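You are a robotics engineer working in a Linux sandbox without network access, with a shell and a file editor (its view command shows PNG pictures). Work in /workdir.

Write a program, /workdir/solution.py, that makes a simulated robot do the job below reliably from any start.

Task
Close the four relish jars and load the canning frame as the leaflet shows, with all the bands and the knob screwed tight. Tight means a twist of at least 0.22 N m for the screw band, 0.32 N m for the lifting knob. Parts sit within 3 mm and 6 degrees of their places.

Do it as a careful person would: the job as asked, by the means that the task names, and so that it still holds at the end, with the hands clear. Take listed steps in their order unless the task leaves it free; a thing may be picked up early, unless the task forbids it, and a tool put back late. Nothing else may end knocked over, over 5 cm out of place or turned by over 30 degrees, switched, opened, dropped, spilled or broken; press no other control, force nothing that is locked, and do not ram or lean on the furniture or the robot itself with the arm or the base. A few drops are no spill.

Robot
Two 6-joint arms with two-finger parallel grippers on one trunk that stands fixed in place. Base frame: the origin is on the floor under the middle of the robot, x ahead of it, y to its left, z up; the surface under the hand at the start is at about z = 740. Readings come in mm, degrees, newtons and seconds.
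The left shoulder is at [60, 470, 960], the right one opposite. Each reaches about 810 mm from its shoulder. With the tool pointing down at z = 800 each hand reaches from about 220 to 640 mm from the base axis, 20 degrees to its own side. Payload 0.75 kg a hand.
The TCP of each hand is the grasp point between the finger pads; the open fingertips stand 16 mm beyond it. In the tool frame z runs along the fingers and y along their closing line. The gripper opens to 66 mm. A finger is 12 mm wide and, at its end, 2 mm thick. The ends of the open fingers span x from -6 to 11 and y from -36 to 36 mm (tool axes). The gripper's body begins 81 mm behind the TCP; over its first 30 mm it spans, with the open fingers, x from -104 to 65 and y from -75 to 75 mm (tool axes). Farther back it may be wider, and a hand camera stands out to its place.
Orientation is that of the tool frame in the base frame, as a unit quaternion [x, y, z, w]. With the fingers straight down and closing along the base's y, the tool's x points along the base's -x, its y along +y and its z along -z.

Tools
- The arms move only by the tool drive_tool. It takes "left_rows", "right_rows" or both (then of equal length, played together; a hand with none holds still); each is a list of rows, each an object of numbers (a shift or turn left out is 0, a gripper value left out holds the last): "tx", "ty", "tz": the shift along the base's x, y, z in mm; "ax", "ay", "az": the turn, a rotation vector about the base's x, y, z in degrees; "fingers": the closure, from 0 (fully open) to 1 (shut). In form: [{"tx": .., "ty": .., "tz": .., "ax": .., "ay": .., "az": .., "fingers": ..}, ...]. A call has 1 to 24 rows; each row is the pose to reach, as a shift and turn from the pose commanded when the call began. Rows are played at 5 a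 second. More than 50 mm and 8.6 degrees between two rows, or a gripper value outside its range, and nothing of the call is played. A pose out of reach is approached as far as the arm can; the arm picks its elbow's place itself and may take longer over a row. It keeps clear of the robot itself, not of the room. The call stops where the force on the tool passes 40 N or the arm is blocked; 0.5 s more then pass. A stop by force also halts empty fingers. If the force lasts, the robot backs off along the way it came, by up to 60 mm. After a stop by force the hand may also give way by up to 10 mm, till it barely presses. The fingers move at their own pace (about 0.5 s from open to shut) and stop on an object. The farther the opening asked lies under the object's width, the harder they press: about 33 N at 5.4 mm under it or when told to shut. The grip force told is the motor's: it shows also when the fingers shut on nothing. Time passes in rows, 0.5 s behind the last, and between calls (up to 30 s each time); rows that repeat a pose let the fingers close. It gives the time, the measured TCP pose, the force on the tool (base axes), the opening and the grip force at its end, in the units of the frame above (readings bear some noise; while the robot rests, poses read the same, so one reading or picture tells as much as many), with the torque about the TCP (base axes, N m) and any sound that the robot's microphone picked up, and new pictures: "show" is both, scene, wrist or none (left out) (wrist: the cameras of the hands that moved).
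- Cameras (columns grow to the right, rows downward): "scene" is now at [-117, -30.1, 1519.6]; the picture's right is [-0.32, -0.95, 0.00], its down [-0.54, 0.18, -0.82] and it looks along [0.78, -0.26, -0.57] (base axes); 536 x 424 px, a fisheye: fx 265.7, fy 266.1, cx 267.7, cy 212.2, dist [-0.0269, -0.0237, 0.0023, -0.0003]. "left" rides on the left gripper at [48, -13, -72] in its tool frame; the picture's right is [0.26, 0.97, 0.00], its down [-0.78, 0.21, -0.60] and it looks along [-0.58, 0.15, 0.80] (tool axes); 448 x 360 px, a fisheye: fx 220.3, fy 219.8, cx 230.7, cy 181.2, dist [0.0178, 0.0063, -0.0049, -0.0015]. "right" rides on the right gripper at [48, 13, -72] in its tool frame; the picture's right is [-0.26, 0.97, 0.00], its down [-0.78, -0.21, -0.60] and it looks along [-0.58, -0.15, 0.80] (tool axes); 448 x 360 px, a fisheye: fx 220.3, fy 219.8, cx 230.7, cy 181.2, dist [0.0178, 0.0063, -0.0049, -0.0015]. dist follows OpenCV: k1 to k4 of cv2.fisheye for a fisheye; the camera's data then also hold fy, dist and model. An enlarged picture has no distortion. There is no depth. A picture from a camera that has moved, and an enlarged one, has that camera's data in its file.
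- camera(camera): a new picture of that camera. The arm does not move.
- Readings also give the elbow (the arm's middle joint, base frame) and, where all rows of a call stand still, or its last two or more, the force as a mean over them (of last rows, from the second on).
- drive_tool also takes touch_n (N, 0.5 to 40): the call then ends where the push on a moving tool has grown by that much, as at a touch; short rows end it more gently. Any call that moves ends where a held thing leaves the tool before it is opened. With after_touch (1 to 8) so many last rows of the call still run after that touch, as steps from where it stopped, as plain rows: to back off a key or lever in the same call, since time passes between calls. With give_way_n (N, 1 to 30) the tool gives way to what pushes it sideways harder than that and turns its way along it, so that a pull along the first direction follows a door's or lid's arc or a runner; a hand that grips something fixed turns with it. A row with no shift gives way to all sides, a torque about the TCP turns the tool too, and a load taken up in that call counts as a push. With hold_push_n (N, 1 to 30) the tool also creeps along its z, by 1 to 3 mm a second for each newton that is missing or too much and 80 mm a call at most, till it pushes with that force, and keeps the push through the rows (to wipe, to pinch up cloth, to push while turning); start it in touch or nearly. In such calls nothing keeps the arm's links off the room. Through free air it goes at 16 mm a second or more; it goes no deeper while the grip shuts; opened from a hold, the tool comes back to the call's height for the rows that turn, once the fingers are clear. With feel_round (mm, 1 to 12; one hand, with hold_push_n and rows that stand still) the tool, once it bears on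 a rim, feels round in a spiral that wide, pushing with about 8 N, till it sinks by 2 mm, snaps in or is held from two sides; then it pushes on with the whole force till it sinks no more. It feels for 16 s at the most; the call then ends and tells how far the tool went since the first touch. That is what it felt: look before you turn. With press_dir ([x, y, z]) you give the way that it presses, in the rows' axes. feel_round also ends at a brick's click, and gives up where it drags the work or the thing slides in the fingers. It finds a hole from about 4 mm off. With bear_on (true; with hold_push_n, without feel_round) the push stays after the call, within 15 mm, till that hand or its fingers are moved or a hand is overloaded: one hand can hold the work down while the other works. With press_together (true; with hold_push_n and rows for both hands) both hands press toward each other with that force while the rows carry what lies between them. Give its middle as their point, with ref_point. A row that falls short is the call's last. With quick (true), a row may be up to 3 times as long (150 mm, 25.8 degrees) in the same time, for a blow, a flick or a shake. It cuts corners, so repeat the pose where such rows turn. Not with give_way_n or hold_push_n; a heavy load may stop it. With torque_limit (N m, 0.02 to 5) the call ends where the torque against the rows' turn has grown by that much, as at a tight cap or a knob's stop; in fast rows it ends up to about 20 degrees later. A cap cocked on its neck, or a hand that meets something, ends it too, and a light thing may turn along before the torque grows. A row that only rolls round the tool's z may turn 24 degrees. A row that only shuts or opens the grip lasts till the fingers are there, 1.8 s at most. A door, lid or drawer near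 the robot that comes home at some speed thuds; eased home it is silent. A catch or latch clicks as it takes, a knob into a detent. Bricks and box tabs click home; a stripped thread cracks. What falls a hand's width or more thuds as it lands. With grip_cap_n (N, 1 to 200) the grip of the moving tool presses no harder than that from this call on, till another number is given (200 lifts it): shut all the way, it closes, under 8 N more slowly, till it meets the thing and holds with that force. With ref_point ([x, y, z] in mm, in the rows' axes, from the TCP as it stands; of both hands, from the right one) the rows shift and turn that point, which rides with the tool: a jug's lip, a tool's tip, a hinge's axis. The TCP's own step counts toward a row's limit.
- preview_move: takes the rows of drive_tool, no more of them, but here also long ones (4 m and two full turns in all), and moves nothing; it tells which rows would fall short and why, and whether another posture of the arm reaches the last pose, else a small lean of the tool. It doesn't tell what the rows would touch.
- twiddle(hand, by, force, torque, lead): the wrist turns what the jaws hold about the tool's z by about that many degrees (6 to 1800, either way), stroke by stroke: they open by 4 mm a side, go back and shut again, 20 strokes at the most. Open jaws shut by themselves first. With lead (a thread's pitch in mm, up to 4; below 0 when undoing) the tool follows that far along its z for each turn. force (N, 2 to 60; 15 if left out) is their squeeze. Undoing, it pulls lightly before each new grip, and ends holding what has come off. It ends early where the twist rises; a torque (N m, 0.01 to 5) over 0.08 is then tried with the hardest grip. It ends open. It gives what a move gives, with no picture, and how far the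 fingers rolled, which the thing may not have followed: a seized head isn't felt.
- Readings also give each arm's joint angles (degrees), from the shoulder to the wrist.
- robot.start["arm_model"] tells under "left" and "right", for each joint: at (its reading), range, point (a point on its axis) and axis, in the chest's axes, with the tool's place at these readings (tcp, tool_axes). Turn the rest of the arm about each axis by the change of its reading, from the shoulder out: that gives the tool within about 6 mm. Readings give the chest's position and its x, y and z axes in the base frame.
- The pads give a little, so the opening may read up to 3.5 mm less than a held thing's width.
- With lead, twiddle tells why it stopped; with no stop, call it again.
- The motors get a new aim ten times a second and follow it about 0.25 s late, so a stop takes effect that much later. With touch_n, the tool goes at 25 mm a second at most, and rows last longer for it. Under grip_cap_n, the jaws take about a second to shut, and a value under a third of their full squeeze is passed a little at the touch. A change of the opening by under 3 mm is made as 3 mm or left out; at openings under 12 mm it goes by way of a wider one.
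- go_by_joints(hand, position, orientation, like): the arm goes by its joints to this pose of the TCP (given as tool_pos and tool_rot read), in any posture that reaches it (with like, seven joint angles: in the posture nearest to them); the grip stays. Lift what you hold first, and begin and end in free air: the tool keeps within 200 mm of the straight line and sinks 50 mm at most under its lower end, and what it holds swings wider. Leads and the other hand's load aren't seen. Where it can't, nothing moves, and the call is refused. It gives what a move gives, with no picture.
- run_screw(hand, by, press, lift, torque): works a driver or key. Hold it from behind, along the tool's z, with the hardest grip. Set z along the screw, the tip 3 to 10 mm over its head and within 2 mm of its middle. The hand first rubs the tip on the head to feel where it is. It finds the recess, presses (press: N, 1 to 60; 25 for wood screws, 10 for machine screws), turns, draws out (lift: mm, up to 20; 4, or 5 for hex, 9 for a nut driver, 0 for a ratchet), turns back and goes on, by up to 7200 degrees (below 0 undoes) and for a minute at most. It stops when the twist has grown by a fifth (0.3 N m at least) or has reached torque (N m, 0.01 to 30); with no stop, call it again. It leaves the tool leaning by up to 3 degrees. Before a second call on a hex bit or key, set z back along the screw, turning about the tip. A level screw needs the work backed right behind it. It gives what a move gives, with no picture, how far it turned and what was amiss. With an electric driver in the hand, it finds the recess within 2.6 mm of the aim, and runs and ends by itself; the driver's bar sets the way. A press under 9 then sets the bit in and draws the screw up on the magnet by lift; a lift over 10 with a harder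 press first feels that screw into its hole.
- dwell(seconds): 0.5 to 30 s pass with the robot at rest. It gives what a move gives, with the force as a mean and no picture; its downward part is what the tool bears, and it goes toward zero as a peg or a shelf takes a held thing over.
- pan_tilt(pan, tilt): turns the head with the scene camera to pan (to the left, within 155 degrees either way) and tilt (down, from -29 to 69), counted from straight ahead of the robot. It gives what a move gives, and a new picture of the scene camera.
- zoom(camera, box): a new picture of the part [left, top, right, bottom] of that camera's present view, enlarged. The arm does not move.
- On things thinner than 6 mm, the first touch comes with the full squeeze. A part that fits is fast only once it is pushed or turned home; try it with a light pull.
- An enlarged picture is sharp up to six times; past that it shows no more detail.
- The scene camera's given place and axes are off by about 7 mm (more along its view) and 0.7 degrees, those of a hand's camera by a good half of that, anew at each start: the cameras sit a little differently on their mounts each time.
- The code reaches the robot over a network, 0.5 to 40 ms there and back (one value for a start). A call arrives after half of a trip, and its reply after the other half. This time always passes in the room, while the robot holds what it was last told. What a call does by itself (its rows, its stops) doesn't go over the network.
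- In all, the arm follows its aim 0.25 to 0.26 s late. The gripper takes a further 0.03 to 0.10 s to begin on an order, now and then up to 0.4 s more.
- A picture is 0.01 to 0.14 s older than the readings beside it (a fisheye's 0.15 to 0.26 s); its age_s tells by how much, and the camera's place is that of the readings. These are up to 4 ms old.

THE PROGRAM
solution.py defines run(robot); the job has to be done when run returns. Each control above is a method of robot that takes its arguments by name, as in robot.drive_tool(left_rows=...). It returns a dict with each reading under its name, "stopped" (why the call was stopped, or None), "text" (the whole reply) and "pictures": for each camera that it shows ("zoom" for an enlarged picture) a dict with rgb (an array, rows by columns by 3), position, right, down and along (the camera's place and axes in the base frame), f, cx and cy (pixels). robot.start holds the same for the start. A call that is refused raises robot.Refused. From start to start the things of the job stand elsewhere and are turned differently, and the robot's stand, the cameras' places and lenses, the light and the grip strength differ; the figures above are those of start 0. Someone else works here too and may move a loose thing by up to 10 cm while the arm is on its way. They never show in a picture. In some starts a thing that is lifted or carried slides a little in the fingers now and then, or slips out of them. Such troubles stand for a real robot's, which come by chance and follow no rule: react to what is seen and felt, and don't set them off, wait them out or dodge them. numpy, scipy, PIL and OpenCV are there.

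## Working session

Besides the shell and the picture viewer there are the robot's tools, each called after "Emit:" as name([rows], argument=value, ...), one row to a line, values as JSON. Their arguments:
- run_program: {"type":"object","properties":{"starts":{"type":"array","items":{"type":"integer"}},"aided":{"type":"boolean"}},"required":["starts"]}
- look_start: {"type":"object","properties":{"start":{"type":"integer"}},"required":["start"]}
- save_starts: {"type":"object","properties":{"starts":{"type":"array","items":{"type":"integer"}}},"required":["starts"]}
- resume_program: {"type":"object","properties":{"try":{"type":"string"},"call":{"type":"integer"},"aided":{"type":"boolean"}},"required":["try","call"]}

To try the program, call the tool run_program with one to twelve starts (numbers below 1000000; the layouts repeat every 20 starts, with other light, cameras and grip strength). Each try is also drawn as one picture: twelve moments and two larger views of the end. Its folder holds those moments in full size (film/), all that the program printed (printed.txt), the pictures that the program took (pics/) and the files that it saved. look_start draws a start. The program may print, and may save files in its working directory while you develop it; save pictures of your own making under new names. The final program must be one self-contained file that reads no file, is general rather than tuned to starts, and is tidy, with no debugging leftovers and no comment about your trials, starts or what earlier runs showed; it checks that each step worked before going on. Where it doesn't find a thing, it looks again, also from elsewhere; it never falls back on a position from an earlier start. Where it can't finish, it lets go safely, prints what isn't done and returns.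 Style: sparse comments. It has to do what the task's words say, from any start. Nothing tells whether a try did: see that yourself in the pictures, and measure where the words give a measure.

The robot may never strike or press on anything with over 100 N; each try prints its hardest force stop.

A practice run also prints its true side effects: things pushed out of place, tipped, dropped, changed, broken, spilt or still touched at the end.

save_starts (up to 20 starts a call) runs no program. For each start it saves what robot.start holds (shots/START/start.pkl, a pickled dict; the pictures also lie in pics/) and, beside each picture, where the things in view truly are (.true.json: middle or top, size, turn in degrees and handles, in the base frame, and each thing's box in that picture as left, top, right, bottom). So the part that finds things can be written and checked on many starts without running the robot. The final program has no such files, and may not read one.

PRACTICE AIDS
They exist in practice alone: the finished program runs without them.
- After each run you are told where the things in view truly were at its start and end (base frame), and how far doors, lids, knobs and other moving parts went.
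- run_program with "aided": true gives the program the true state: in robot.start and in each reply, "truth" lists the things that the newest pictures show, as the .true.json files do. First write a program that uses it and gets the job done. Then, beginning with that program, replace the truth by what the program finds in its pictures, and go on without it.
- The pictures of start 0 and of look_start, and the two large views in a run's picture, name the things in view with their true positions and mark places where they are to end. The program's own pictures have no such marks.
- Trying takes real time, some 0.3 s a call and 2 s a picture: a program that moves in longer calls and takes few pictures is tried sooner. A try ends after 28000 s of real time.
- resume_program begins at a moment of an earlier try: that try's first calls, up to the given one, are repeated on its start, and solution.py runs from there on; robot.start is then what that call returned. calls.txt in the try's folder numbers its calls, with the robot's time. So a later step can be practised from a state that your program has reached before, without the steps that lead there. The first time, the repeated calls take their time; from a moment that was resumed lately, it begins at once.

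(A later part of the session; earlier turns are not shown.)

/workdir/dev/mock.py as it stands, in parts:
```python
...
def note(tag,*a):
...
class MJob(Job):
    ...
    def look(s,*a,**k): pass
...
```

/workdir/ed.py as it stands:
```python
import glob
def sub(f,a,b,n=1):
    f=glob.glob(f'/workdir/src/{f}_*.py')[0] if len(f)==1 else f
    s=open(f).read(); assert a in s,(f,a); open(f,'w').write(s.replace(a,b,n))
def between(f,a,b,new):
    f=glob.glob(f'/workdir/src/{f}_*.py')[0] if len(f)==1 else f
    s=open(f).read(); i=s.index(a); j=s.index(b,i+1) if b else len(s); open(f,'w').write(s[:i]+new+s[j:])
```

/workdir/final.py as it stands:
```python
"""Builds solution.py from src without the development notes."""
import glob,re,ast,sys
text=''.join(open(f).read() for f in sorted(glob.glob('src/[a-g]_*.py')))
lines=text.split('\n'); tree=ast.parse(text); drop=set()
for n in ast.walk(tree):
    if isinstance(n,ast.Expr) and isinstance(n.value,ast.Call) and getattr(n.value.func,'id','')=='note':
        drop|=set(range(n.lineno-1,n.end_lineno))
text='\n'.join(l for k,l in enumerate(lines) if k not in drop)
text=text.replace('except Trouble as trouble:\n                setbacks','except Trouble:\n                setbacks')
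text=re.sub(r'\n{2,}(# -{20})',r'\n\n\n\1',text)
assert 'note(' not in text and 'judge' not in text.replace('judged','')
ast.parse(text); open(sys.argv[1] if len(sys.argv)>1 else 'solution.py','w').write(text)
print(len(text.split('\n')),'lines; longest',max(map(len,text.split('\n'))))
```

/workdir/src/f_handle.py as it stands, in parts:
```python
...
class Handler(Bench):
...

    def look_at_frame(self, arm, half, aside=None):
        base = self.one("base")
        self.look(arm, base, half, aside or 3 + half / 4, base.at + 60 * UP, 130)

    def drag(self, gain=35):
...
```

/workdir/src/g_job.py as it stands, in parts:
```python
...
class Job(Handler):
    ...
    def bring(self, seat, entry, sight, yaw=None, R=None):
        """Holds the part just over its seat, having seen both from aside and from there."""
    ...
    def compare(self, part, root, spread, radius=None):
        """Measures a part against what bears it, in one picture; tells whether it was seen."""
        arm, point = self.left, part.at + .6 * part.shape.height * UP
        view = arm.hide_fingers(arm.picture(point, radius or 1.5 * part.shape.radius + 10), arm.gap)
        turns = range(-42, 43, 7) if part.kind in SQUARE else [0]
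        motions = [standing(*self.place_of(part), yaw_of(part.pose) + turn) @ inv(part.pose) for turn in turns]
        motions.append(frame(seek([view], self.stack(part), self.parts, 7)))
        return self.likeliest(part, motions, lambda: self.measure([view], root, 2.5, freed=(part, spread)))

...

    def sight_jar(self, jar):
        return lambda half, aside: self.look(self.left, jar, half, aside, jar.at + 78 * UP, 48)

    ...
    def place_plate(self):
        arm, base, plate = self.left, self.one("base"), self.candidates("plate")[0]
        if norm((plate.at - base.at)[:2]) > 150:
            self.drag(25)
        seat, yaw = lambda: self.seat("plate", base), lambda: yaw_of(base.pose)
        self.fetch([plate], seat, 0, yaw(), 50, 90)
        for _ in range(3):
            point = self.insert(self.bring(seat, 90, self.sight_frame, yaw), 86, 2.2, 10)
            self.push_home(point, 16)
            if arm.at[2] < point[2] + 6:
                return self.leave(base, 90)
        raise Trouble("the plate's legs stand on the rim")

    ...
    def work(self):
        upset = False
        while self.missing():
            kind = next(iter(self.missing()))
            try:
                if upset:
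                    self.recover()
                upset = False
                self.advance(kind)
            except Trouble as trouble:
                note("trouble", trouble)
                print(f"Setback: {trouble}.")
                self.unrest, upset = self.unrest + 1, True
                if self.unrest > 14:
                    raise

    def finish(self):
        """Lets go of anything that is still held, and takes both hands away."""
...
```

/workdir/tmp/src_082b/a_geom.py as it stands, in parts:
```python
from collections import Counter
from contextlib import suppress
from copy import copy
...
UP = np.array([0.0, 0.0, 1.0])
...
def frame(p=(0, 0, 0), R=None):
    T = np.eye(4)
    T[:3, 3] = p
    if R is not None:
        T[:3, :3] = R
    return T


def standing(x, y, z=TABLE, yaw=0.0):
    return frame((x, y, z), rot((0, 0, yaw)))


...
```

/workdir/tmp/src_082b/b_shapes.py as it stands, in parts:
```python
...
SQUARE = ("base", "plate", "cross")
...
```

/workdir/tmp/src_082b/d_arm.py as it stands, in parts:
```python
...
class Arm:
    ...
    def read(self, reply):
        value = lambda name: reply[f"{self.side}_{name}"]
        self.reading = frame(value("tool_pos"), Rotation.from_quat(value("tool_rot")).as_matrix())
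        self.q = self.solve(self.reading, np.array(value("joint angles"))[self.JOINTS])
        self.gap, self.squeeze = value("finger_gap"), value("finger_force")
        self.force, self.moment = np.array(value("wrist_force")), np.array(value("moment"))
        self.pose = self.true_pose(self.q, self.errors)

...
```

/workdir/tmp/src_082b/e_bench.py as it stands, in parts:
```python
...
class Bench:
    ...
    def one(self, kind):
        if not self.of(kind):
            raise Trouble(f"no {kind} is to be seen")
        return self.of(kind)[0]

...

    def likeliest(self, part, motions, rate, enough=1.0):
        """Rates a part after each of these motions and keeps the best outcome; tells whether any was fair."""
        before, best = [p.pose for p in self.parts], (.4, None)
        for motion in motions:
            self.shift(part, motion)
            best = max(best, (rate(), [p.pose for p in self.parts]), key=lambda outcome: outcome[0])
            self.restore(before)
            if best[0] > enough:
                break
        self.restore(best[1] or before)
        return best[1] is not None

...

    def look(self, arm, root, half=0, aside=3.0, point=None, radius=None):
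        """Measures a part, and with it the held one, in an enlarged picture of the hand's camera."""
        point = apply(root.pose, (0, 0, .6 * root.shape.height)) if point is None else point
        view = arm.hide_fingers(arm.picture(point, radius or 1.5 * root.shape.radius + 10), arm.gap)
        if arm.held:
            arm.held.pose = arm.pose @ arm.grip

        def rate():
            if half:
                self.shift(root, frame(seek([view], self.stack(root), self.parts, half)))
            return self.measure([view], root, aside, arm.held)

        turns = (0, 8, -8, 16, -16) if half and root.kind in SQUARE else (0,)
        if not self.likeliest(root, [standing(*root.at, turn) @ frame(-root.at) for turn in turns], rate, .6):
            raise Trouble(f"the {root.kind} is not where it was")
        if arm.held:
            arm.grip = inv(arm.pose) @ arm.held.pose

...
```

```bash
cd /workdir && cat > tmp/ed84.py <<'EOF'
from ed import *
sub('a','from collections import Counter\n','')
sub('e','''    def likeliest(self, part, motions, rate, enough=1.0):
        """Rates a part after each of these motions and keeps the best outcome; tells whether any was fair."""
        before, best = [p.pose for p in self.parts], (.4, None)
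''','''    def likeliest(self, part, motions, rate, enough, least=.4):
        """Rates a part after each of these motions and keeps the best outcome; tells whether any was fair."""
        before, best = [p.pose for p in self.parts], (least, None)
''')
sub('e','''    def look(self, arm, root, half=0, aside=3.0, point=None, radius=None):''','''    def look(self, arm, root, half=0, aside=3.0, point=None, radius=None, least=.4):''')
sub('e','''        if not self.likeliest(root, [standing(*root.at, turn) @ frame(-root.at) for turn in turns], rate, .6):
''','''        motions = [standing(*root.at, turn) @ frame(-root.at) for turn in turns]
        if not self.likeliest(root, motions, rate, max(.6, least), least):
''')
sub('f','''    def look_at_frame(self, arm, half, aside=None):
        base = self.one("base")
        self.look(arm, base, half, aside or 3 + half / 4, base.at + 60 * UP, 130)
''','''    def look_at_frame(self, arm, half, aside=None, least=.4):
        base = self.one("base")
        self.look(arm, base, half, aside or 3 + half / 4, base.at + 60 * UP, 130, least)
''')
sub('g','''    def sight_jar(self, jar):''','''    def sight_base(self, half, aside):
        """Little of the base shows past the held plate, so only a close match counts."""
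        with suppress(Trouble):
            return self.look_at_frame(self.left, 0, aside, .8)
        self.look_at_frame(self.left, half, aside, .65)

    def sight_jar(self, jar):''')
sub('g','self.bring(seat, 90, self.sight_frame, yaw)','self.bring(seat, 90, self.sight_base, yaw)')
sub('g','''        turns = range(-42, 43, 7) if part.kind in SQUARE else [0]
''','''        turns, enough = (sorted(range(-42, 43, 7), key=abs), .85) if part.kind in SQUARE else ([0], 1)
''')
sub('g','''root, 2.5, freed=(part, spread)))''','''root, 2.5, freed=(part, spread)), enough)''')
EOF
PYTHONPATH=. python tmp/ed84.py; grep -n "likeliest" src/*.py dev/devlib.py dev/inject.py dev/mock.py; cat dev/devlib.py | head -120; cat dev/mock.py | head -80
```

```text
src/e_bench.py:117:    def likeliest(self, part, motions, rate, enough, least=.4):
src/e_bench.py:183:        """Adds those of the likeliest places to the parts that bear a closer look."""
src/e_bench.py:325:        if not self.likeliest(root, motions, rate, max(.6, least), least):
src/g_job.py:150:        return self.likeliest(part, motions, lambda: self.measure([view], root, 2.5, freed=(part, spread)), enough)


import pickle, os, time, base64, traceback
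np.set_printoptions(precision=1,suppress=True,linewidth=200)
KIND={'canning frame base':'base','jar spacer plate':'plate','corn relish jar':'jar','sealing ring':'ring','jar lid':'lid','hold-down cross':'cross','screw band':'band','lifting knob':'knob'}
class Spy:
    def __init__(s,r): s.r=r; s.n=0; s.start=r.start; s.Refused=r.Refused; s.last=r.start; s.truth=r.start.get('truth'); s.clock=0
    def __getattr__(s,name):
        f=getattr(s.r,name)
        def g(**k):
            rep=f(**k); s.n+=1; s.last=rep; s.clock=rep.get('clock',s.clock)
            if rep.get('truth'): s.truth=rep['truth']
            if rep.get('stopped') or rep.get('sound'): log('STOP',rep.get('stopped'),rep.get('sound'))
            return rep
        return g
G={'troubles':0,'max':3,'stop':None}
class Halt(Exception): pass
def log(*a):
    with open('log.txt','a') as f: print(f'[{G["spy"].n}]',*[round(x,2) if isinstance(x,float) else x for x in a],file=f)
def tr(kind,at):
    c=[t for t in G['spy'].truth or [] if KIND.get(t['name'])==kind]
    return min(c,key=lambda t:norm(t['centre'][:2]-at[:2])) if c else None
def err(p):
    t=tr(p.kind,p.middle)
    if not t or norm(t['centre'][:2]-p.middle[:2])>45+90*(p.kind=='base'): return ''
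    return f"err {apply(p.pose,(0,0,p.shape.height/2))-t['centre']} tilt {tilt_of(p.pose):.0f}/{t['tilt']}"+(f" yaw {wrap(yaw_of(p.pose)-t['yaw']-45*(p.kind=='cross'),90):.1f}" if p.kind in SQUARE else '')
def draw(view,outlines,name):
    im=np.clip(view.rgb*110,0,255).astype(np.uint8)[...,::-1].copy()
    im[view.clear==0]=im[view.clear==0]//4*3+np.uint8([30,0,30])
    for o in outlines:
        if not len(o) or o.view is not view: continue
        P,uv,n,g=o.project(); _,_,off,cl=o.measure(4)
        for p,f,c in zip(uv,off,cl):
            cv2.circle(im,(int(p[0]*16),int(p[1]*16)),14,(0,255,0) if abs(f)<1.5 and c>.3 else (255,0,255),-1,cv2.LINE_AA,4)
    cv2.putText(im,f'{G["spy"].n} {name}',(4,14),0,.5,(0,255,255),1)
    os.makedirs('dbg',exist_ok=True); cv2.imwrite(f'dbg/{G["spy"].n:04d}_{name}.jpg',im,[cv2.IMWRITE_JPEG_QUALITY,88])
def note(tag,*a):
    if tag in('measure','grip'):
        part,loose,O,views,share=a
        if len(views)>1 or views[0].q is None: return
        draw(views[0],O,f'{tag}_{part.kind}'); h=views[0].owner.held
        log(tag,part.kind,f'{share:.2f}',offset(part.pose,loose[part][0])[[0,1,2,5]],err(part),*(['| held',f'{agreement(O,[h]):.2f}',offset(h.pose,loose[h][0])[:3],err(h)] if h in loose and tag!='grip' else []),*([inv(views[0].owner.pose)[:3]@part.pose[:,3]] if tag=='grip' else []))
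    elif tag=='hunt':
        kind,spot,share,part,views=a; log('HUNT',kind,spot,share,*([part.at,f'tilt {tilt_of(part.pose):.0f}',err(part)] if part else []))
        for k,v in enumerate(views): draw(v,[Outline(v,part,G['job'].parts)] if part else [],f'hunt{k}')
    elif tag=='checkpoint':
        checkpoint(G['job'],a[0])
        if a[0]==G['stop']: raise Halt()
    elif tag=='trouble':
        log('TROUBLE',a[0],[f'{f.name}' for f in traceback.extract_tb(a[0].__traceback__)][2:]); G['troubles']+=1; print(G['spy'].n,'trouble',a[0])
        if G['troubles']>=G['max']: raise Halt()
    else: log(tag,*a)
def checkpoint(b,tag):
    def plain(o): return {k:v for k,v in o.__dict__.items() if k not in('lens','held','robot','shape','on','bulk')}
    ix=lambda p: b.parts.index(p) if p in b.parts else None
    d=dict(arms=[plain(a) for a in b.arms],held=[ix(a.held) for a in b.arms],head=plain(b.head),job={k:v for k,v in b.__dict__.items() if k not in('robot','left','right','arms','head','parts','lost','decoys','dice') and not callable(v)},
           parts=[plain(p) for p in b.parts],leaflet=[p.bulk.boxes[-1][:,1] for p in b.of('rails')],on=[ix(p.on) for p in b.parts],n=b.robot.n,lens=[{**o.lens.__dict__,'rgb':None,'clear':None} for o in (b.left,b.right,b.head)])
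    os.makedirs('ck',exist_ok=True); pickle.dump(d,open(f'ck/{tag}.pkl','wb')); log('CHECKPOINT',tag,f'clock {b.robot.clock} real {time.time()-G["t0"]:.0f}'); G['last']=tag
    if tag[:4] in('band','cros','knob','end'): log('JUDGE',judge())
def restore(robot,d):
    b=Job.__new__(Job); b.robot=robot; robot.n=d['n']; b.unrest=0; b.__dict__.update(d['job']); b.lost=[]; b.decoys=[]; b.dice=np.random.default_rng(0)
    def new(c,x): o=c.__new__(c); o.__dict__.update(x); return o
    b.left,b.right=b.arms=tuple(new(Arm,x) for x in d['arms']); b.head=new(Head,d['head']); b.parts=[new(Part,{**Part(x['kind'],None).__dict__,**x}) for x in d['parts']]
    for e in d.get('leaflet',[]): b.one('rails').bulk=furniture(*e)
    for p,k in zip(b.parts,d['on']): p.on=None if k is None else b.parts[k]
    for o,l in zip((b.left,b.right,b.head),d['lens']): o.robot=robot; o.lens=new(View,l)
    for a,h in zip(b.arms,d['held']): a.held=None if h is None else b.parts[h]
    return b
_call=Arm.call
def traced(s,name,**k):
    rep=_call(s,name,**k); st=[f.name for f in traceback.extract_stack()[:-1]]; st=st[st.index('run')+1:] if 'run' in st else st
    G['pending']=(s,dict(n=s.robot.n,side=s.side,stack=st,clock=rep['clock'],q=s.q,raw=np.array(rep[s.side+'_joint angles'])[s.JOINTS],reading=s.reading,command=s.command,pose=s.pose,at=s.at,force=s.force,moment=s.moment,gap=s.gap,squeeze=s.squeeze,sense=s.sense,held=s.held and s.held.kind,sag=s.sag(s.pose),text=rep['text'].split('\n')[0][:0]+str(rep['stopped'] or rep['text'][-200:]).replace('\n',' ') if rep['stopped'] or 'out of reach' in rep['text'] else ''))
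    return rep
_drive=Arm.drive
def drive(s,*a,**k):
    try: return _drive(s,*a,**k)
    finally:
        if G.get('pending'):
            d=G.pop('pending')[1]; d['qc']=s.q_command
            with open('trace.pkl','ab') as f: pickle.dump(d,f)
            if d['text']: log('TEXT',d['text'])
Arm.call,Arm.drive=traced,drive
BLOB=None
def go(job): job.work(); job.survey()
def run(robot):
    robot=G['spy']=Spy(robot); G['t0']=time.time()
    if G.get('lottery'): lottery(robot)
    job=G['job']=restore(robot,pickle.loads(base64.b64decode(BLOB))) if BLOB else Job(robot)
    try:
        if not BLOB:
            job.begin()
            for p in job.parts: log(p.kind,p.at,err(p))
            log('leaflet',job.one('rails').bulk.boxes[-1][:,1]); note('checkpoint','begun')
        go(job)
    except Halt: pass
    except Exception: log(traceback.format_exc()); print(traceback.format_exc()[-300:])
    print('last',G.get('last'),'real',round(time.time()-G['t0'])); checkpoint(job,'end')
def judge():
    T=G['spy'].truth or []; by=lambda k:[t for t in T if KIND.get(t['name'])==k]; c=lambda t:np.array(t['centre'],float); out=[]
    for ref in ('base','plate'):
        if by(ref):
            B=standing(*c(by(ref)[0]),by(ref)[0]['yaw']); rel=[apply(inv(B),c(j)) for j in by('jar')]
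            out.append(f"jars/{ref} "+' '.join(f"{norm(np.abs(r[:2])-41):.1f}" for r in rel if norm(r[:2])<70))
    if by('base'):
        b=by('base')[0]
        for k in ('plate','cross','knob'):
            for t in by(k):
                if norm((c(t)-c(b))[:2])<30: out.append(f"{k} {norm((c(t)-c(b))[:2]):.1f} z{c(t)[2]:.1f} t{t['tilt']} y{wrap(t['yaw']-b['yaw'],90):.0f}")
    for k in ('ring','lid','band'):
        s=[f"{norm((c(t)-c(j))[:2]):.1f}/z{c(t)[2]:.1f}/t{t['tilt']}"+(f"/a{wrap(t['yaw']-j['yaw']):.0f}" if k=='band' else '') for j in by('jar') for t in by(k) if norm((c(t)-c(j))[:2])<20]
        if s: out.append(k+' '+' '.join(s))
    return ' | '.join(out)
import zlib
_vinit=View.__init__
def vinit(s,picture,grey=None): _vinit(s,picture,grey); s.crc=zlib.crc32(np.ascontiguousarray(picture['rgb']).tobytes()); s.grey=grey
View.__init__=vinit
_fit=fit
def fit(views,loose,others=(),spans=(8,6,4,3,2,2)):
    if len(views)==1 and getattr(views[0],'q',None) is not None and all(isinstance(p,Part) and p.kind!='fingers' for p in loose):
        v=views[0]; P=list(loose)+[p for p in others if p not in loose]
import os,glob,json,pickle,sys,time,traceback
for f in sorted(glob.glob('src/[a-g]_*.py')): exec(open(f).read())
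exec(open('dev/util.py').read())
V=len(sys.argv)==2 and not os.environ.get('Q'); ROUGH=float(os.environ.get('ROUGH',0)); UPTO=os.environ.get('UPTO')
L=[]; TR=[]
judge=lambda:0
def note(tag,*a):
    if V and tag in('fetch','drag','trouble'): print(tag,*a)
    if tag=='fetch': L.append(f"{a[0][0]}{'' if a[3] else a[2][0].upper()}{a[4].lean:.0f}")
    if tag=='drag': L.append(f"DRAG{a[2][0]}{a[3].lean:.0f}>{norm((a[0]+a[1])[:2]-(60,470)):.0f}")
    if tag=='trouble' and 'no way' in str(a[0]):
        tb=a[0].__traceback__
        while tb.tb_next: tb=tb.tb_next
        v=tb.tb_frame.f_locals; arm=v['arm']
        L.append(str([(k,X[:3,3].round(),arm.angles(X)[0][3:].round(),round(arm.angles(X)[1]),round(clearance(apply(X,v['points']),v['self'].of('rails'),9))) for k,X in(('from',arm.pose),('start',v['start']),('end',v['end']),('T',v['T']))]).replace('array','')+str([f.name for f in traceback.extract_tb(a[0].__traceback__)][2:]))
    if tag=='checkpoint' and a[0]==UPTO: raise SystemError
    if tag=='trouble' and 'moved' in str(a[0]): L.append('~'+str(a[0]).split()[0]); return
    if tag=='trouble':
        L.append(f'!!{a[0]}')
        if not ROUGH or sum('!!' in x for x in L)>3: L.append('FAILED'); raise SystemError
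class MArm(Arm):
    def follow(s,path,rest=1,fingers=None):
        if fingers is not None: s.gap=66*(1-fingers)
        for T in path:
            if s.strain(T,1)==np.inf: L.append(f'?reach{s.angles(T)[0][3:].round()},{s.angles(T)[1]:.0f}'); break
        for T in path[:-3]:
            if s.job.dragging or traceback.extract_stack()[-3].name=='take': break
            O=[p for p in s.job.parts if p is not s.held and not(s.held and s.held.kind in('plate','cross','knob') and p.kind=='base') and not (s.held and s.held.kind=='jar' and p.kind in('plate',))]
            c=[(clearance(apply(T,s.points()),[p],5),p.kind) for p in O]
            if min(c)[0]<-.5 and V: print('HIT',s.held and s.held.kind,path.index(T) if 0 else [T is X for X in path].index(True),len(path),T[:3,3],(T@s.grip)[:3,3],[(p.kind,p.at,round(clearance(apply(T,hand_points(round(s.gap))),[p],5))) for p in O if clearance(apply(T,s.points()),[p],5)<0])
            if min(c)[0]<-.5: L.append(f'?hit:{min(c)[1]}{min(c)[0]:.0f}:{traceback.extract_stack()[-2].name}/{traceback.extract_stack()[-3].name}'); break
        if s.held and len(path)>4 and traceback.extract_stack()[-2].name in('travel','draw_near'):
            P=np.array([apply(T@s.grip,(0,0,0)) for T in [s.pose]+list(path)]); TR.append((s.held.kind,P,topview(s.job,f'{s.side} {s.held.kind}')))
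            if P[:,2].max()>885 and s.held.kind in('jar',) or np.median(P[:,2])>885 and len(P)>22: L.append(f'^high:{s.held.kind}')
        s.pose=path[-1]
    def jump(s,T): s.pose=T
    def settle(s,p,*a): s.pose=frame(p-s.at)@s.pose
    def lower(s,p,*a):
        p=p.copy(); n=traceback.extract_stack()[-2].name; p[2]+={'set_down':7,'push_home':5,'touch':5}.get(n,0); s.settle(p); return True
    def bear(s,*a): pass
    wiggle=relax=nudge=load=bear
    def steps_for(s,*a): return 0
    twist=.5
    def held_down(s): return True
    def set_fingers(s,o,*a):
        s.gap=o or HOLDS[s.job.kind].gap; s.job.dragging=(o==0 and s.job.kind=='base')
class MJob(Job):
    dragging=False
    def look(s,*a,**k): pass
    def check_grip(s,arm): arm.held.pose=arm.pose@arm.grip; return 0
    def fits(s,part):
        P=apply(part.pose,part.bulk.points); low,high=s.top
        return clearance(P,[p for p in s.parts if p not in s.stack(part)])>12 and (P[:,:2]>low+10).all() and (P[:,:2]<high-10).all() and min(norm((part.at-a.shoulder)[:2]) for a in s.arms)<735
    def close_on(s,arm,part,*a):
        s.kind=part.kind
        if rng.random()<.08*ROUGH and part.at[2]<741 and part.kind!='ring':
            for _ in range(30):
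                M=frame(part.at)@standing(*rng.uniform(40,100)*heading(rng.uniform(0,360)),rng.normal(0,15))@frame(-part.at); s.shift(part,M)
                if s.fits(part): raise Trouble(part.kind+' moved')
                s.shift(part,inv(M))
        return super().close_on(arm,part,*a)
    def drag(s,*a):
        done=super().drag(*a)
        if done and ROUGH:
            b=s.one('base'); M=frame(b.at)@standing(*rng.normal(0,4,2),0,rng.normal(0,7))@frame(-b.at); s.shift(b,M)
            if clearance(apply(b.pose,b.bulk.points),[p for p in s.parts if p not in s.stack(b)])<0: s.shift(b,inv(M))
        return done
    def grip_to_turn(s,part): s.kind=part.kind; super().grip_to_turn(part)
    def place_jar(s):
        k=sum(p.done for p in s.of('jar'))
        if os.environ.get('FALL') and k==seed//20%4 and not hasattr(s,'fell'):
            s.drag(40); s.fell=1; jar=s.candidates('jar',s.one('base').at+(0,200,0))[0]; B=s.one('base').pose; O=[p for p in s.parts if p is not jar]; mode=os.environ['FALL']
            for _ in range(2000):
                a=rng.uniform(0,360); side=rng.choice([90,180]); Rr=rot({'lie':90,'tilt':rng.uniform(35,52),'stand':0}[mode]*heading(a))
                if mode=='lie': c=apply(B,rot((0,0,90*rng.integers(4)))@(rng.uniform(110,170),rng.uniform(-110,110),28.2)); ok=(c-B[:3,3])@(-.6,.8,0)>0
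                elif mode=='stand': c=apply(B,(*rng.uniform(-75,75,2),73.6)); ok=True
                else: c=apply(B,(*HOLES[rng.integers(4)],53))+Rr[:,2]*(14,14,0); ok=True
                jar.pose=frame(c-Rr[:,2]*37.5,Rr); P=apply(jar.pose,jar.bulk.points); low,high=s.top
                if ok and clearance(P,[p for p in O if mode=='lie' or p.kind!='plate'])>-.5 and (c[:2]>low+30).all() and (c[:2]<high-30).all(): break
            jar.fallen=True; jar.level=jar.at[2]; L.append(f'FELL{apply(inv(B),c)[:2].round()}r{norm((c-s.left.shoulder)[:2]):.0f}h{wrap(bearing(Rr[:,2])-bearing(c-s.left.shoulder)):.0f}')
```

```bash
cd /workdir && cat > tmp/ed85.py <<'EOF'
from ed import *
sub('g','self.look_at_frame(self.left, half, aside, .65)','self.look_at_frame(self.left, half, aside, max(.4, .65 - .08 * self.unrest))')
sub('g','''            except Trouble as trouble:
                note("trouble", trouble)''','''            except (Trouble, self.robot.Refused, np.linalg.LinAlgError) as trouble:
                note("trouble", trouble)''')
sub('g','''    except Trouble as trouble:
        print(f"Stopped: {trouble}.")
    finally:
        job.finish()
''','''    except Exception as trouble:
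        print(f"Stopped: {trouble}.")
    job.finish()
''')
EOF
PYTHONPATH=. python tmp/ed85.py; cat src/b_shapes.py; python -m pyflakes --version; python -m pylint --version; sed -n 80,140p dev/mock.py
```

```text
# ---------------------------------------------------------------- the parts' shapes

GROUND, METAL, FLANK, GLASS, BLUE, YELLOW, RED, WHITE, GOLD, BLACK, SHADE, WOOD, MIRROR = range(13)
COLOURS = np.array([(1, 1, 1), (1.2, 1.1, 1.08), (.9, .85, .85), (1.12, 1.25, 1.18), (.35, .48, .8), (1.35, 1.1, .3),
                    (1.35, .45, .35), (1.9, 1.8, 1.7), (1.15, .88, .35), (.33, .3, .3), (.5, .5, .48), (1.2, .85, .55),
                    (.6, .6, .6)])


def circle(r, z, x=0.0, y=0.0, n=72):
    a = (np.arange(n) + .5) * 2 * np.pi / n
    c, s = np.cos(a), np.sin(a)
    return np.c_[x + r * c, y + r * s, np.full(n, z)], np.c_[-s, c, 0 * a]


def segment(a, b, n):
    a, b = np.array(a, float), np.array(b, float)
    return a + np.outer((np.arange(n) + .5) / n, b - a), np.tile(unit(b - a), (n, 1))


def flanks(eye, r, z0, z1, n):
    """The two outlines of an upright cylinder as seen from the eye."""
    spread = np.degrees(np.arccos(min(1.0, r / max(norm(eye[:2]), 1e-6))))
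    sides = [r * heading(bearing(eye) + s * spread) for s in (-1, 1)]
    return [segment(p + z0 * UP, p + z1 * UP, n) for p in sides]


def fourfold(curves):
    turns = [rot((0, 0, 90 * k)).T for k in range(4)]
    return [(P @ R, D @ R) for R in turns for P, D in curves]


class Shape:
    """Edges and materials of a part; its origin is the middle of its underside."""
    GRAIN = 0.2

    def __init__(self, radius, height, sections, curves, cylinders=(), solid=None):
        self.radius, self.height, self.cylinders, self.solid = radius, height, cylinders, solid
        self.curves = curves
        self.grid = np.zeros((int(height / self.GRAIN) + 3, int(radius / self.GRAIN) + 3), np.uint8)
        for material, outline in sections:
            if len(outline) == 4 and np.isscalar(outline[0]):
                r0, r1, z0, z1 = outline
                outline = [(r0, z0), (r1, z0), (r1, z1), (r0, z1)]
            corners = np.round((np.array(outline) / self.GRAIN + (0, 1)) * 16).astype(np.int32)
            cv2.fillPoly(self.grid, [corners], material, shift=4)

    def edges(self, eye):
        curves = self.curves + [c for wall in self.cylinders for c in flanks(eye, *wall)]
        return np.vstack([c[0] for c in curves]), np.vstack([c[1] for c in curves])

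    def material(self, P):
        rows = np.clip(P[..., 2] / self.GRAIN + 1.5, 0, self.grid.shape[0] - 1).astype(int)
        cols = np.minimum(np.hypot(P[..., 0], P[..., 1]) / self.GRAIN + .5, self.grid.shape[1] - 1).astype(int)
        found = self.grid[rows, cols]
        if self.solid:
            found = np.maximum(found, self.solid(P[..., 0], np.abs(P[..., 1]), P[..., 2]))
        return found


def square(half, z, n=24):
    return fourfold([segment((half, -half, z), (half, half, z), n)])


def hub(r, z0, z1):
    return [(FLANK, (4.7, r, z0, z1)), (METAL, [(4.7, z1), (r, z1), (7, z1 - 3)]),
            (SHADE, [(0, z0), (5.4, z0), (5.4, z1 - 1.2), (4.6, z1 - .5), (4.1, z1 - 1.2), (4.1, z0 + 1), (0, z0 + 1)])]


def base_solid(x, y, z):
    out = np.maximum(np.abs(x), y)
    return BLUE * ((out < 85) & (z > 0) & (z < 15.5) & ((z < 4) | (out > 82)))


def plate_solid(x, y, z):
    inset = np.minimum(81 - np.maximum(np.abs(x), y), np.hypot(np.abs(x) - PITCH, y - PITCH) - 28.8)
    return np.where(inset < 30 - z, FLANK, METAL) * ((inset > 0) & (z > 28) & (z < 30) & (np.hypot(x, y) > 4.6))


def cross_solid(x, y, z):
    inset = np.minimum(83.3 - np.maximum(np.abs(x), y), 8 - np.minimum(np.abs(x), y))
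    return np.where(inset < 3 - z, FLANK, METAL) * ((inset > 0) & (z > 0) & (z < 3) & (np.hypot(x, y) > 5))


def rails_solid(x, y, z):
    return WOOD * ((np.abs(np.abs(x) - 11) < 3) & (y < 144) & (z > 0) & (z < 8))


def leaflet_solid(x, y, z):
    return WHITE * ((np.abs(x - z / 6 - 2) < 2) & (y < 214) & (z > 0) & (z < 300))


def finger_shape(gap):
    """Both fingers, with the origin between their tips."""
    tip = np.array([(-2, 0, 0), (8.5, 0, 0), (8.5, .1, 0), (-2, .1, 0)])
    root = np.array([(-13.5, 2.9, -36), (19.1, 2.9, -36), (16.2, 13.9, -36), (-13.5, 13.9, -36)])

    def solid(x, y, z):
        t = -z / 36
        across = (y - gap / 2 - 2.9 * t) / (.1 + 10.9 * np.maximum(t, 0))
        return BLACK * ((t > 0) & (t < 1.6) & (across > 0) & (across < 1) & (x > -2 - 11.5 * t)
                        & (x < 8.5 + (10.6 - 2.9 * across) * t))

    curves = []
    for mirror in ((1, 1, 1), (1, -1, 1)):
        a, b = ((P + (0, gap / 2, 0)) * mirror for P in (tip, root))
        curves += [segment(a[k], b[k], 20) for k in range(4)] + [segment(a[k], a[k + 1], 6) for k in (0, 2)]
    return Shape(80, 1, [], curves, solid=solid)


PITCH = 41.0
SQUARE = ("base", "plate", "cross")
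# Parts that may land upside down, and the height about which they then look much the same.
TUMBLING = {"lid": 9.0, "band": 9.5, "knob": 15.7}
SHAPES = {
    "base": Shape(121, 118, [(MIRROR, [(0, 4), (4, 4), (4, 116), (3, 118), (0, 118)]),
                             (METAL, [(0, 115), (3, 118), (0, 118)])],
                  square(85, 0, 40) + square(85, 15.5, 40) + fourfold([segment((85, 85, 0), (85, 85, 15.5), 3)])
                  + [circle(3, 118, n=12)], [(4, 30, 115, 14)], base_solid),
    "plate": Shape(115, 50, hub(9.9, 30, 50), square(81, 28) + square(81, 30)
                   + [circle(r, 49.7, n=30) for r in (4.7, 9.8)]
                   + fourfold([circle(28.8, z, PITCH, PITCH, 36) for z in (28, 30)]),
                   [(9.9, 30, 50, 6)], plate_solid),
    "jar": Shape(29, 75, [(GLASS, [(0, 0), (28.2, 0), (28.2, 54.3), (23.7, 65), (23.7, 71.4), (19.3, 71.4),
                                   (19.3, 75), (17.05, 75), (17.05, 50), (0, 50)]),
                          (YELLOW, (27.2, 28.2, 4, 52.5)), (SHADE, (17.05, 17.65, 66.2, 74.4)),
                          (YELLOW, (0, 17.75, 40, 66.2))],
                 [circle(*c) for c in ((28.2, 4), (28.2, 52.5), (28.2, 54.3), (23.7, 71.4), (17.05, 74.4),
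                                       (16.9, 66.2), (19.3, 74.4))], [(28.2, 6, 52.5, 14), (23.7, 65, 71.4, 3)]),
    "ring": Shape(24, 4, [(RED, (19.7, 23.6, 0, 4))], [circle(r, z) for r in (19.7, 23.6) for z in (.4, 3.6)]
                  + [circle(23.2, z, n=40) for z in (0, 4)]),
    "lid": Shape(24, 12, [(WHITE, [(0, 0), (16, 0), (16, 6.5), (23.4, 6.5), (23.4, 11.5), (22.7, 12), (0, 12)])],
                 [circle(23.4, 6.5), circle(23.4, 11.5)], [(23.4, 6.5, 11.5, 3)]),
    "band": Shape(28, 19, [(GOLD, [(24, 0), (26.8, 0), (26.8, 18.4), (26.3, 19), (17.85, 19), (17.85, 16.5),
                                   (24, 16.5)]), (SHADE, (0, 23.8, 0, .5))],
                  [circle(*c) for c in ((26.8, .2), (26.8, 18.4), (17.85, 18.6), (17.85, 16.5))],
                  [(26.8, 0, 18.4, 8)]),
    "cross": Shape(90, 18, hub(12, 0, 18),
                   fourfold([segment((14, y, z), (83.3, y, z), 14) for y in (-8, 8) for z in (0, 3)]
                            + [segment((83.3, -8, z), (83.3, 8, z), 4) for z in (0, 3)])
                   + [circle(r, 17.7, n=40) for r in (4.7, 11.9)], [(12, 4, 17, 6)], cross_solid),
    "knob": Shape(20, 24, [(BLACK, [(0, 0), (9.5, 0), (9.5, 12), (18.2, 12), (18.2, 19.5), (14.8, 24), (0, 24)])],
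                  [circle(9.5, 0, n=40), circle(18.2, 12), circle(18.2, 19.5), circle(14.8, 24)],
                  [(18.2, 12, 19.5, 5), (9.5, 0, 12, 4)]),
    "rails": Shape(145, 8, [], [segment((x, -144, z), (x, 144, z), 60) for x in (-14, -8, 8, 14) for z in (0, 8)]
                   + [segment((x - 3, y, 8), (x + 3, y, 8), 10) for x in (-11, 11) for y in (-144, 144)],
                   solid=rails_solid),
    "leaflet": Shape(215, 60, [], [segment((0, -214, 0), (0, 214, 0), 30)]
                     + [segment((0, y, 0), (10, y, 60), 20) for y in (-214, 214)], solid=leaflet_solid),
}


# ---------------------------------------------------------------- keeping clear

class Bulk:
    """The room a thing takes: upright tubes (r0, r1, z0, z1) and boxes (two corners)."""

    def __init__(self, tubes=(), boxes=()):
        self.tubes, self.boxes = tubes, np.array(boxes, float).reshape(-1, 2, 3)
        self.radius = max([t[1] for t in tubes] + [norm(np.abs(b[:, :2]).max(0)) for b in self.boxes])
        rims = [circle(r, z, n=int(r) + 6)[0] for _, r, *heights in tubes for z in heights]
        self.points = np.vstack(rims + [lattice(*b, 12) for b in self.boxes if b[1, 2] < 40] + [(0, 0, 0)])

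    def distance(self, P, enough):
        """The least signed distance of the points, given as three rows, unless that is more than enough."""
        low, high = P.min(1) - max(enough, 0), P.max(1) + max(enough, 0)
        gaps = [np.maximum(a[:, None] - P, P - b[:, None]) for a, b in self.boxes if (a < high).all() and (b > low).all()]
        for r0, r1, z0, z1 in self.tubes:
            if z1 > low[2]:
                r = np.sqrt(P[0] ** 2 + P[1] ** 2)
                gaps.append(np.array([np.maximum(r - r1, r0 - r if r0 else -r1), np.maximum(z0 - P[2], P[2] - z1)]))
        for gap in gaps:
            deepest = gap.max(0).min()
            enough = min(enough, deepest if deepest < 0 else np.sqrt(np.square(np.maximum(gap, 0)).sum(0).min()))
        return float(enough)


def lattice(low, high, step):
    ticks = [np.linspace(a, b, int(np.ceil((b - a) / step)) + 1) for a, b in zip(low, high)]
    return np.stack(np.meshgrid(*ticks), -1).reshape(-1, 3)


@lru_cache(maxsize=None)
def hand_points(opening):
    """Points on the fingers, the camera and the gripper's body, in the tool's frame."""
    depth = (-81, -45, -20, 16)
    fingers = []
    for z in np.linspace(-81, 16, 21):
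        x0, x1, y0, y1 = (np.interp(z, depth, v) for v in ((-32, -28, -14, -2.5), (32, 29, 19, 9), (3, 3, 2.5, 0),
                                                           (36, 23, 14, 1.5)))
        fingers.append(lattice((x0, y0, z), (x1, y1, z), 8) + (0, opening / 2, 0))
    fingers = np.vstack(fingers)
    return np.vstack([fingers, fingers * (1, -1, 1), lattice((32, -32, -81), (66, 32, -62), 10),
                      lattice((-38, -76, -81), (38, 76, -81), 10), lattice((-106, -28, -81), (-38, 28, -81), 10),
                      lattice((-40, -76, -115), (66, 76, -115), 30), lattice((-122, -28, -145), (-122, 28, -100), 30),
                      lattice((-40, -40, -230), (40, 40, -160), 80)])


def furniture(right, left):
    """The rails, the wall, and the leaflet that leans on it between these two edges."""
    return Bulk([], [[(x - 3, -144, 0), (x + 3, 144, 8)] for x in (-11, 11)] + [[(366, -1500, -50), (600, 1500, 900)]]
                + [[(294 + z / 6.5, right, -50), (400, left, z + 52)] for z in range(0, 300, 50)])


# The rails are the landmark of the table: its top, the leaflet and the wall are given from their middle.
TOP = np.array([(-80, -630), (370, 470)])
BULKS = {
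    "base": Bulk([(0, 4.1, 0, 118)], [[(-85, -85, 0), (85, 85, 15.5)]]),
    "plate": Bulk([(0, 9.9, 30, 50)], [[(-81, -81, 0), (81, 81, 30)]]),
    "jar": Bulk([(0, 28.2, 0, 57), (0, 23.7, 57, 71.5), (0, 19.3, 71.5, 75)]),
    "ring": Bulk([(19.7, 23.6, 0, 4)]),
    "lid": Bulk([(0, 16.5, 0, 6), (0, 23.4, 6, 12)]),
    "band": Bulk([(0, 26.8, 0, 19)]),
    "cross": Bulk([(0, 12, 0, 18)], [[(-83.3, -8, 0), (83.3, 8, 3)], [(-8, -83.3, 0), (8, 83.3, 3)]]),
    "knob": Bulk([(0, 9.5, 0, 12), (0, 18.2, 12, 24)]),
    "rails": furniture(-400, 220),
}


def clearance(P, parts, enough=40.0):
    """How far these points stay from the parts, up to a distance that is enough."""
    P = np.ascontiguousarray(P.T)
    low, high = P[:2].min(1), P[:2].max(1)
    middles = np.reshape([part.at[:2] for part in parts], (-1, 2))
    for part, away in zip(parts, np.linalg.norm(np.clip(middles, low, high) - middles, axis=1)):
        if away < part.bulk.radius + enough + 20:
            enough = part.bulk.distance(part.pose[:3, :3].T @ (P - part.at[:, None]), enough)
    return enough
            jar.fallen=True; jar.level=jar.at[2]; L.append(f'FELL{apply(inv(B),c)[:2].round()}r{norm((c-s.left.shoulder)[:2]):.0f}h{wrap(bearing(Rr[:,2])-bearing(c-s.left.shoulder)):.0f}')
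        super().place_jar()
    tries=0
    def misfit(s,part,*a,**k):
        return np.zeros(3),UP
    def compare(s,*a,**k): return 1
    def survey(s,*a): 
        for a in s.arms: s.park(a)
    def turn(s,part,*a):
        s.left.pose=s.left.pose@frame(R=rot((0,0,2*STROKE)))
        for t in range(0,360,30):
            c=clearance(apply(s.left.pose@frame(R=rot((0,0,t))),hand_points(53)),s.of('rails'),5)
            if c<4: L.append(f'?sweep{c:.0f}'); break
        part.level=TABLE+LEVELS[part.kind]
    def let_go(s,part): s.left.gap=HOLDS[part.kind].opening-3; s.left.pose=up(s.left.pose,24); part.pose=upright(part.pose,part.level)
    def twist_band(s,band,side): s.left.pose=up(s.left.pose,20); return .4
class R: pass
for seed in map(int,sys.argv[1:]):
    n=seed%20
    r=R(); r.start=pickle.load(open(f'shots/{n}/start.pkl','rb'))
    T=[]
    for f in glob.glob(f'shots/{n}/pics/*.true.json'):
        d=json.load(open(f)); d=d if isinstance(d,list) else d.get('things',d)
        for p in truth_parts([t for t in d if t['name'] in KIND]):
            if all(norm(p.at-q.at)>2 for q in T): T.append(p)
    j=MJob(r); j.left,j.right=j.arms=tuple(MArm(r,s) for s in('left','right'))
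    for a in j.arms: a.job=j; a.parked=True
    m=np.mean([p.at for p in T if p.kind=='ring'],0); c=[p.at for p in T if p.kind=='cross'][0]
    rails=Part('rails',standing(round((m[0]-425)/50)*50+425,m[1]-8)); j.parts=[rails]+T
    LEAF={18:-65,19:-76,3:-95,5:-79,7:-94,8:-57,0:-81,1:-114,10:-65,11:-126,14:-76,15:-96}; mid=LEAF.get(n,-90)
    for f in sorted(glob.glob('runs/*/ck/begun.pkl')):
        if f>'runs/064' and int(f.split('start')[1].split('/')[0])%20==n:
            d=pickle.load(open(f,'rb')); e=np.mean([p['pose'][:3,3] for p in d['parts'] if p['kind']=='ring'],0)-m
            rails.pose=standing(*([p['pose'][:3,3] for p in d['parts'] if p['kind']=='rails'][0]-e)[:2])
            if d.get('leaflet'): mid=np.mean(d['leaflet'][0])
    if n==3: rails.pose=standing(425,100)
    rails.bulk=furniture(mid-219,mid+219)
    rng=np.random.default_rng(n)
    for p in T:
        if p.kind=='ring' and p.tilt>3: p.pose=nudged(up(p.pose,5),np.r_[0,0,0,0,p.tilt*np.sign(p.at[0]-rails.at[0]),0])
    for f in sorted(glob.glob('runs/*/ck/begun.pkl')):
        if f>'runs/064' and int(f.split('start')[1].split('/')[0])%20==n:
            d=pickle.load(open(f,'rb'))
            if len(d['parts'])==21:
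                j.parts=[Part(p['kind'],p['pose']) for p in d['parts']]; j.one('rails').bulk=rails.bulk
    for k,cnt in j.COUNTS.items():
        while len(j.of(k))<cnt:
            p=Part(k,standing(*(rails.at[:2]+rng.uniform((-25,-560),(300,-200)))))
            if clearance(apply(p.pose,BULKS[k].points),j.parts)>22 and norm(p.at[:2]-(60,-470))<705: j.parts.append(p)
    L.clear(); t=time.time(); rng=np.random.default_rng(seed)
    if ROUGH:
        for p in j.parts:
            if p.kind!='rails': p.pose=frame((*rng.normal(0,1.5,2),0))@p.pose
    a=topview(j,str(n))
    try:
        for a_ in j.arms[::-1]*(not ROUGH):
            a_.picture=lambda: a_.pose
            L.append('sw'+','.join(f"{norm((X[:3,3]-a_.shoulder)[:2]):.0f}" for X in list(j.sweep(a_))))
        if not os.environ.get('DRY'): j.work()
    except SystemError: pass
    print(seed,rails.at[:2].round(),f'{time.time()-t:.0f}s',' '.join(L),j.one('base').at[:2].round(),flush=True)
python3.13: No module named pyflakes
python3.13: No module named pylint
```

```bash
cd /workdir && sed -i 's/^class R: pass/class R:\n    class Refused(Exception): pass/' dev/mock.py && sed -i "/setbacks','except Trouble/d" final.py && python final.py tmp/final_try.py && cat > lint.py <<'EOF'
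import ast,sys,re,collections
src=open(sys.argv[1]).read(); tree=ast.parse(src)
loads=collections.Counter(n.id for n in ast.walk(tree) if isinstance(n,ast.Name) and isinstance(n.ctx,ast.Load))
attrs=collections.Counter(n.attr for n in ast.walk(tree) if isinstance(n,ast.Attribute) and isinstance(n.ctx,ast.Load))
for n in ast.walk(tree):
    if isinstance(n,(ast.Import,ast.ImportFrom)):
        for a in n.names:
            if not loads[(a.asname or a.name).split('.')[0]]: print('unused import',a.name)
    if isinstance(n,(ast.FunctionDef,ast.ClassDef)):
        if not loads[n.name] and not attrs[n.name] and not n.name.startswith(('__','place_','check_')) and n.name!='run': print('unused def',n.name)
    if isinstance(n,ast.FunctionDef):
        st={x.id for x in ast.walk(n) if isinstance(x,ast.Name) and isinstance(x.ctx,ast.Store)}|{a.arg for a in n.args.args}|{h.name for h in ast.walk(n) if isinstance(h,ast.ExceptHandler) and h.name}
        ld={x.id for x in ast.walk(n) if isinstance(x,ast.Name) and isinstance(x.ctx,ast.Load)}
        u=st-ld-{'_','self'}
        if u: print('unused local',n.name,u)
    if isinstance(n,ast.Attribute) and isinstance(n.ctx,ast.Store) and not attrs[n.attr]: print('unused attr',n.attr,n.lineno)
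for n in tree.body+[m for c in tree.body if isinstance(c,ast.ClassDef) for m in c.body]:
    if isinstance(n,ast.Assign):
        for x in ast.walk(n):
            if isinstance(x,ast.Name) and isinstance(x.ctx,ast.Store) and not loads[x.id] and not attrs[x.id]: print('unused const',x.id)
import builtins
defined={x.id for x in ast.walk(tree) if isinstance(x,ast.Name) and isinstance(x.ctx,ast.Store)}|{a.arg for a in ast.walk(tree) if isinstance(a,ast.arg)}|{n.name for n in ast.walk(tree) if isinstance(n,(ast.FunctionDef,ast.ClassDef))}|{(a.asname or a.name).split('.')[0] for n in ast.walk(tree) if isinstance(n,(ast.Import,ast.ImportFrom)) for a in n.names}|set(dir(builtins))|{h.name for h in ast.walk(tree) if isinstance(h,ast.ExceptHandler)}
print('undefined',set(loads)-defined)
for k,l in enumerate(src.split('\n')):
    if len(l)>120: print(k+1,len(l),l.strip()[:90])
for k,l in enumerate(src.split('\n')):
    if '#' in l: print('C',k+1,l.strip())
EOF
python lint.py tmp/final_try.py
```

```text
2415 lines; longest 126
unused local camera {'q'}
unused const GROUND
undefined set()
293 122 gaps = [np.maximum(a[:, None] - P, P - b[:, None]) for a, b in self.boxes if (a < high).al
449 124 depths = np.c_[abreast[near, None] + np.arange(-reach, reach, 1.4), np.tile(np.arange(-10,
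1459 121 """The cost and the index of the pose that is easiest to reach and has room; after setback
1586 123 return [X for a, b in zip(stops, stops[1:]) if norm(offset(b, a)) > 1 or b is T for X in l
1637 126 matches = [any_posture(tiles, kind, spot, self.parts) for spot in lattice((*low + 110, 0),
1780 124 crowded = sum(max(0, 150 - away(p, spot)) for p in rings) + sum(2 * max(0, 170 - away(p, s
1807 123 extra = [max(arm.strain(frame(s) @ T) for s in (shifts[k], (via + shifts[k]) / 2, via)) fo
1924 121 lookouts = [(R @ aside * (1, 1, 0), max(entry + 28, CRUISE - 15 - seat()[2]) + rise) for a
1939 122 """Lowers the held part till it is in by so much; where it meets a rim, it tries the neare
2045 125 holes = [h for h in HOLES if all(norm(jar.at - self.seat("jar", plate, h)) > 20 for jar in
2091 121 clearance(apply(X, hand_points(w)), self.parts, 4) > 3 for X in path for w in (round(arm.g
C 20 # ---------------------------------------------------------------- geometry
C 128 # ---------------------------------------------------------------- the parts' shapes
C 239 # Parts that may land upside down, and the height about which they then look much the same.
C 279 # ---------------------------------------------------------------- keeping clear
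C 331 # The rails are the landmark of the table: its top, the leaflet and the wall are given from their middle.
C 357 # ---------------------------------------------------------------- fitting shapes to pictures
C 693 # ---------------------------------------------------------------- the arms
C 986 # ---------------------------------------------------------------- the cameras' picture of the table
C 1333 # ---------------------------------------------------------------- taking, carrying and setting down
C 1345 # Where the pads meet a part, how far along the fingers that is, and the opening before and after.
C 1512 # A jar that has to lie is easiest to stand up with its mouth toward the left shoulder.
C 1839 # ---------------------------------------------------------------- the steps of the leaflet
C 2046 # Near holes first; of the last two the far one, so that no jar has to be lifted over another.
```

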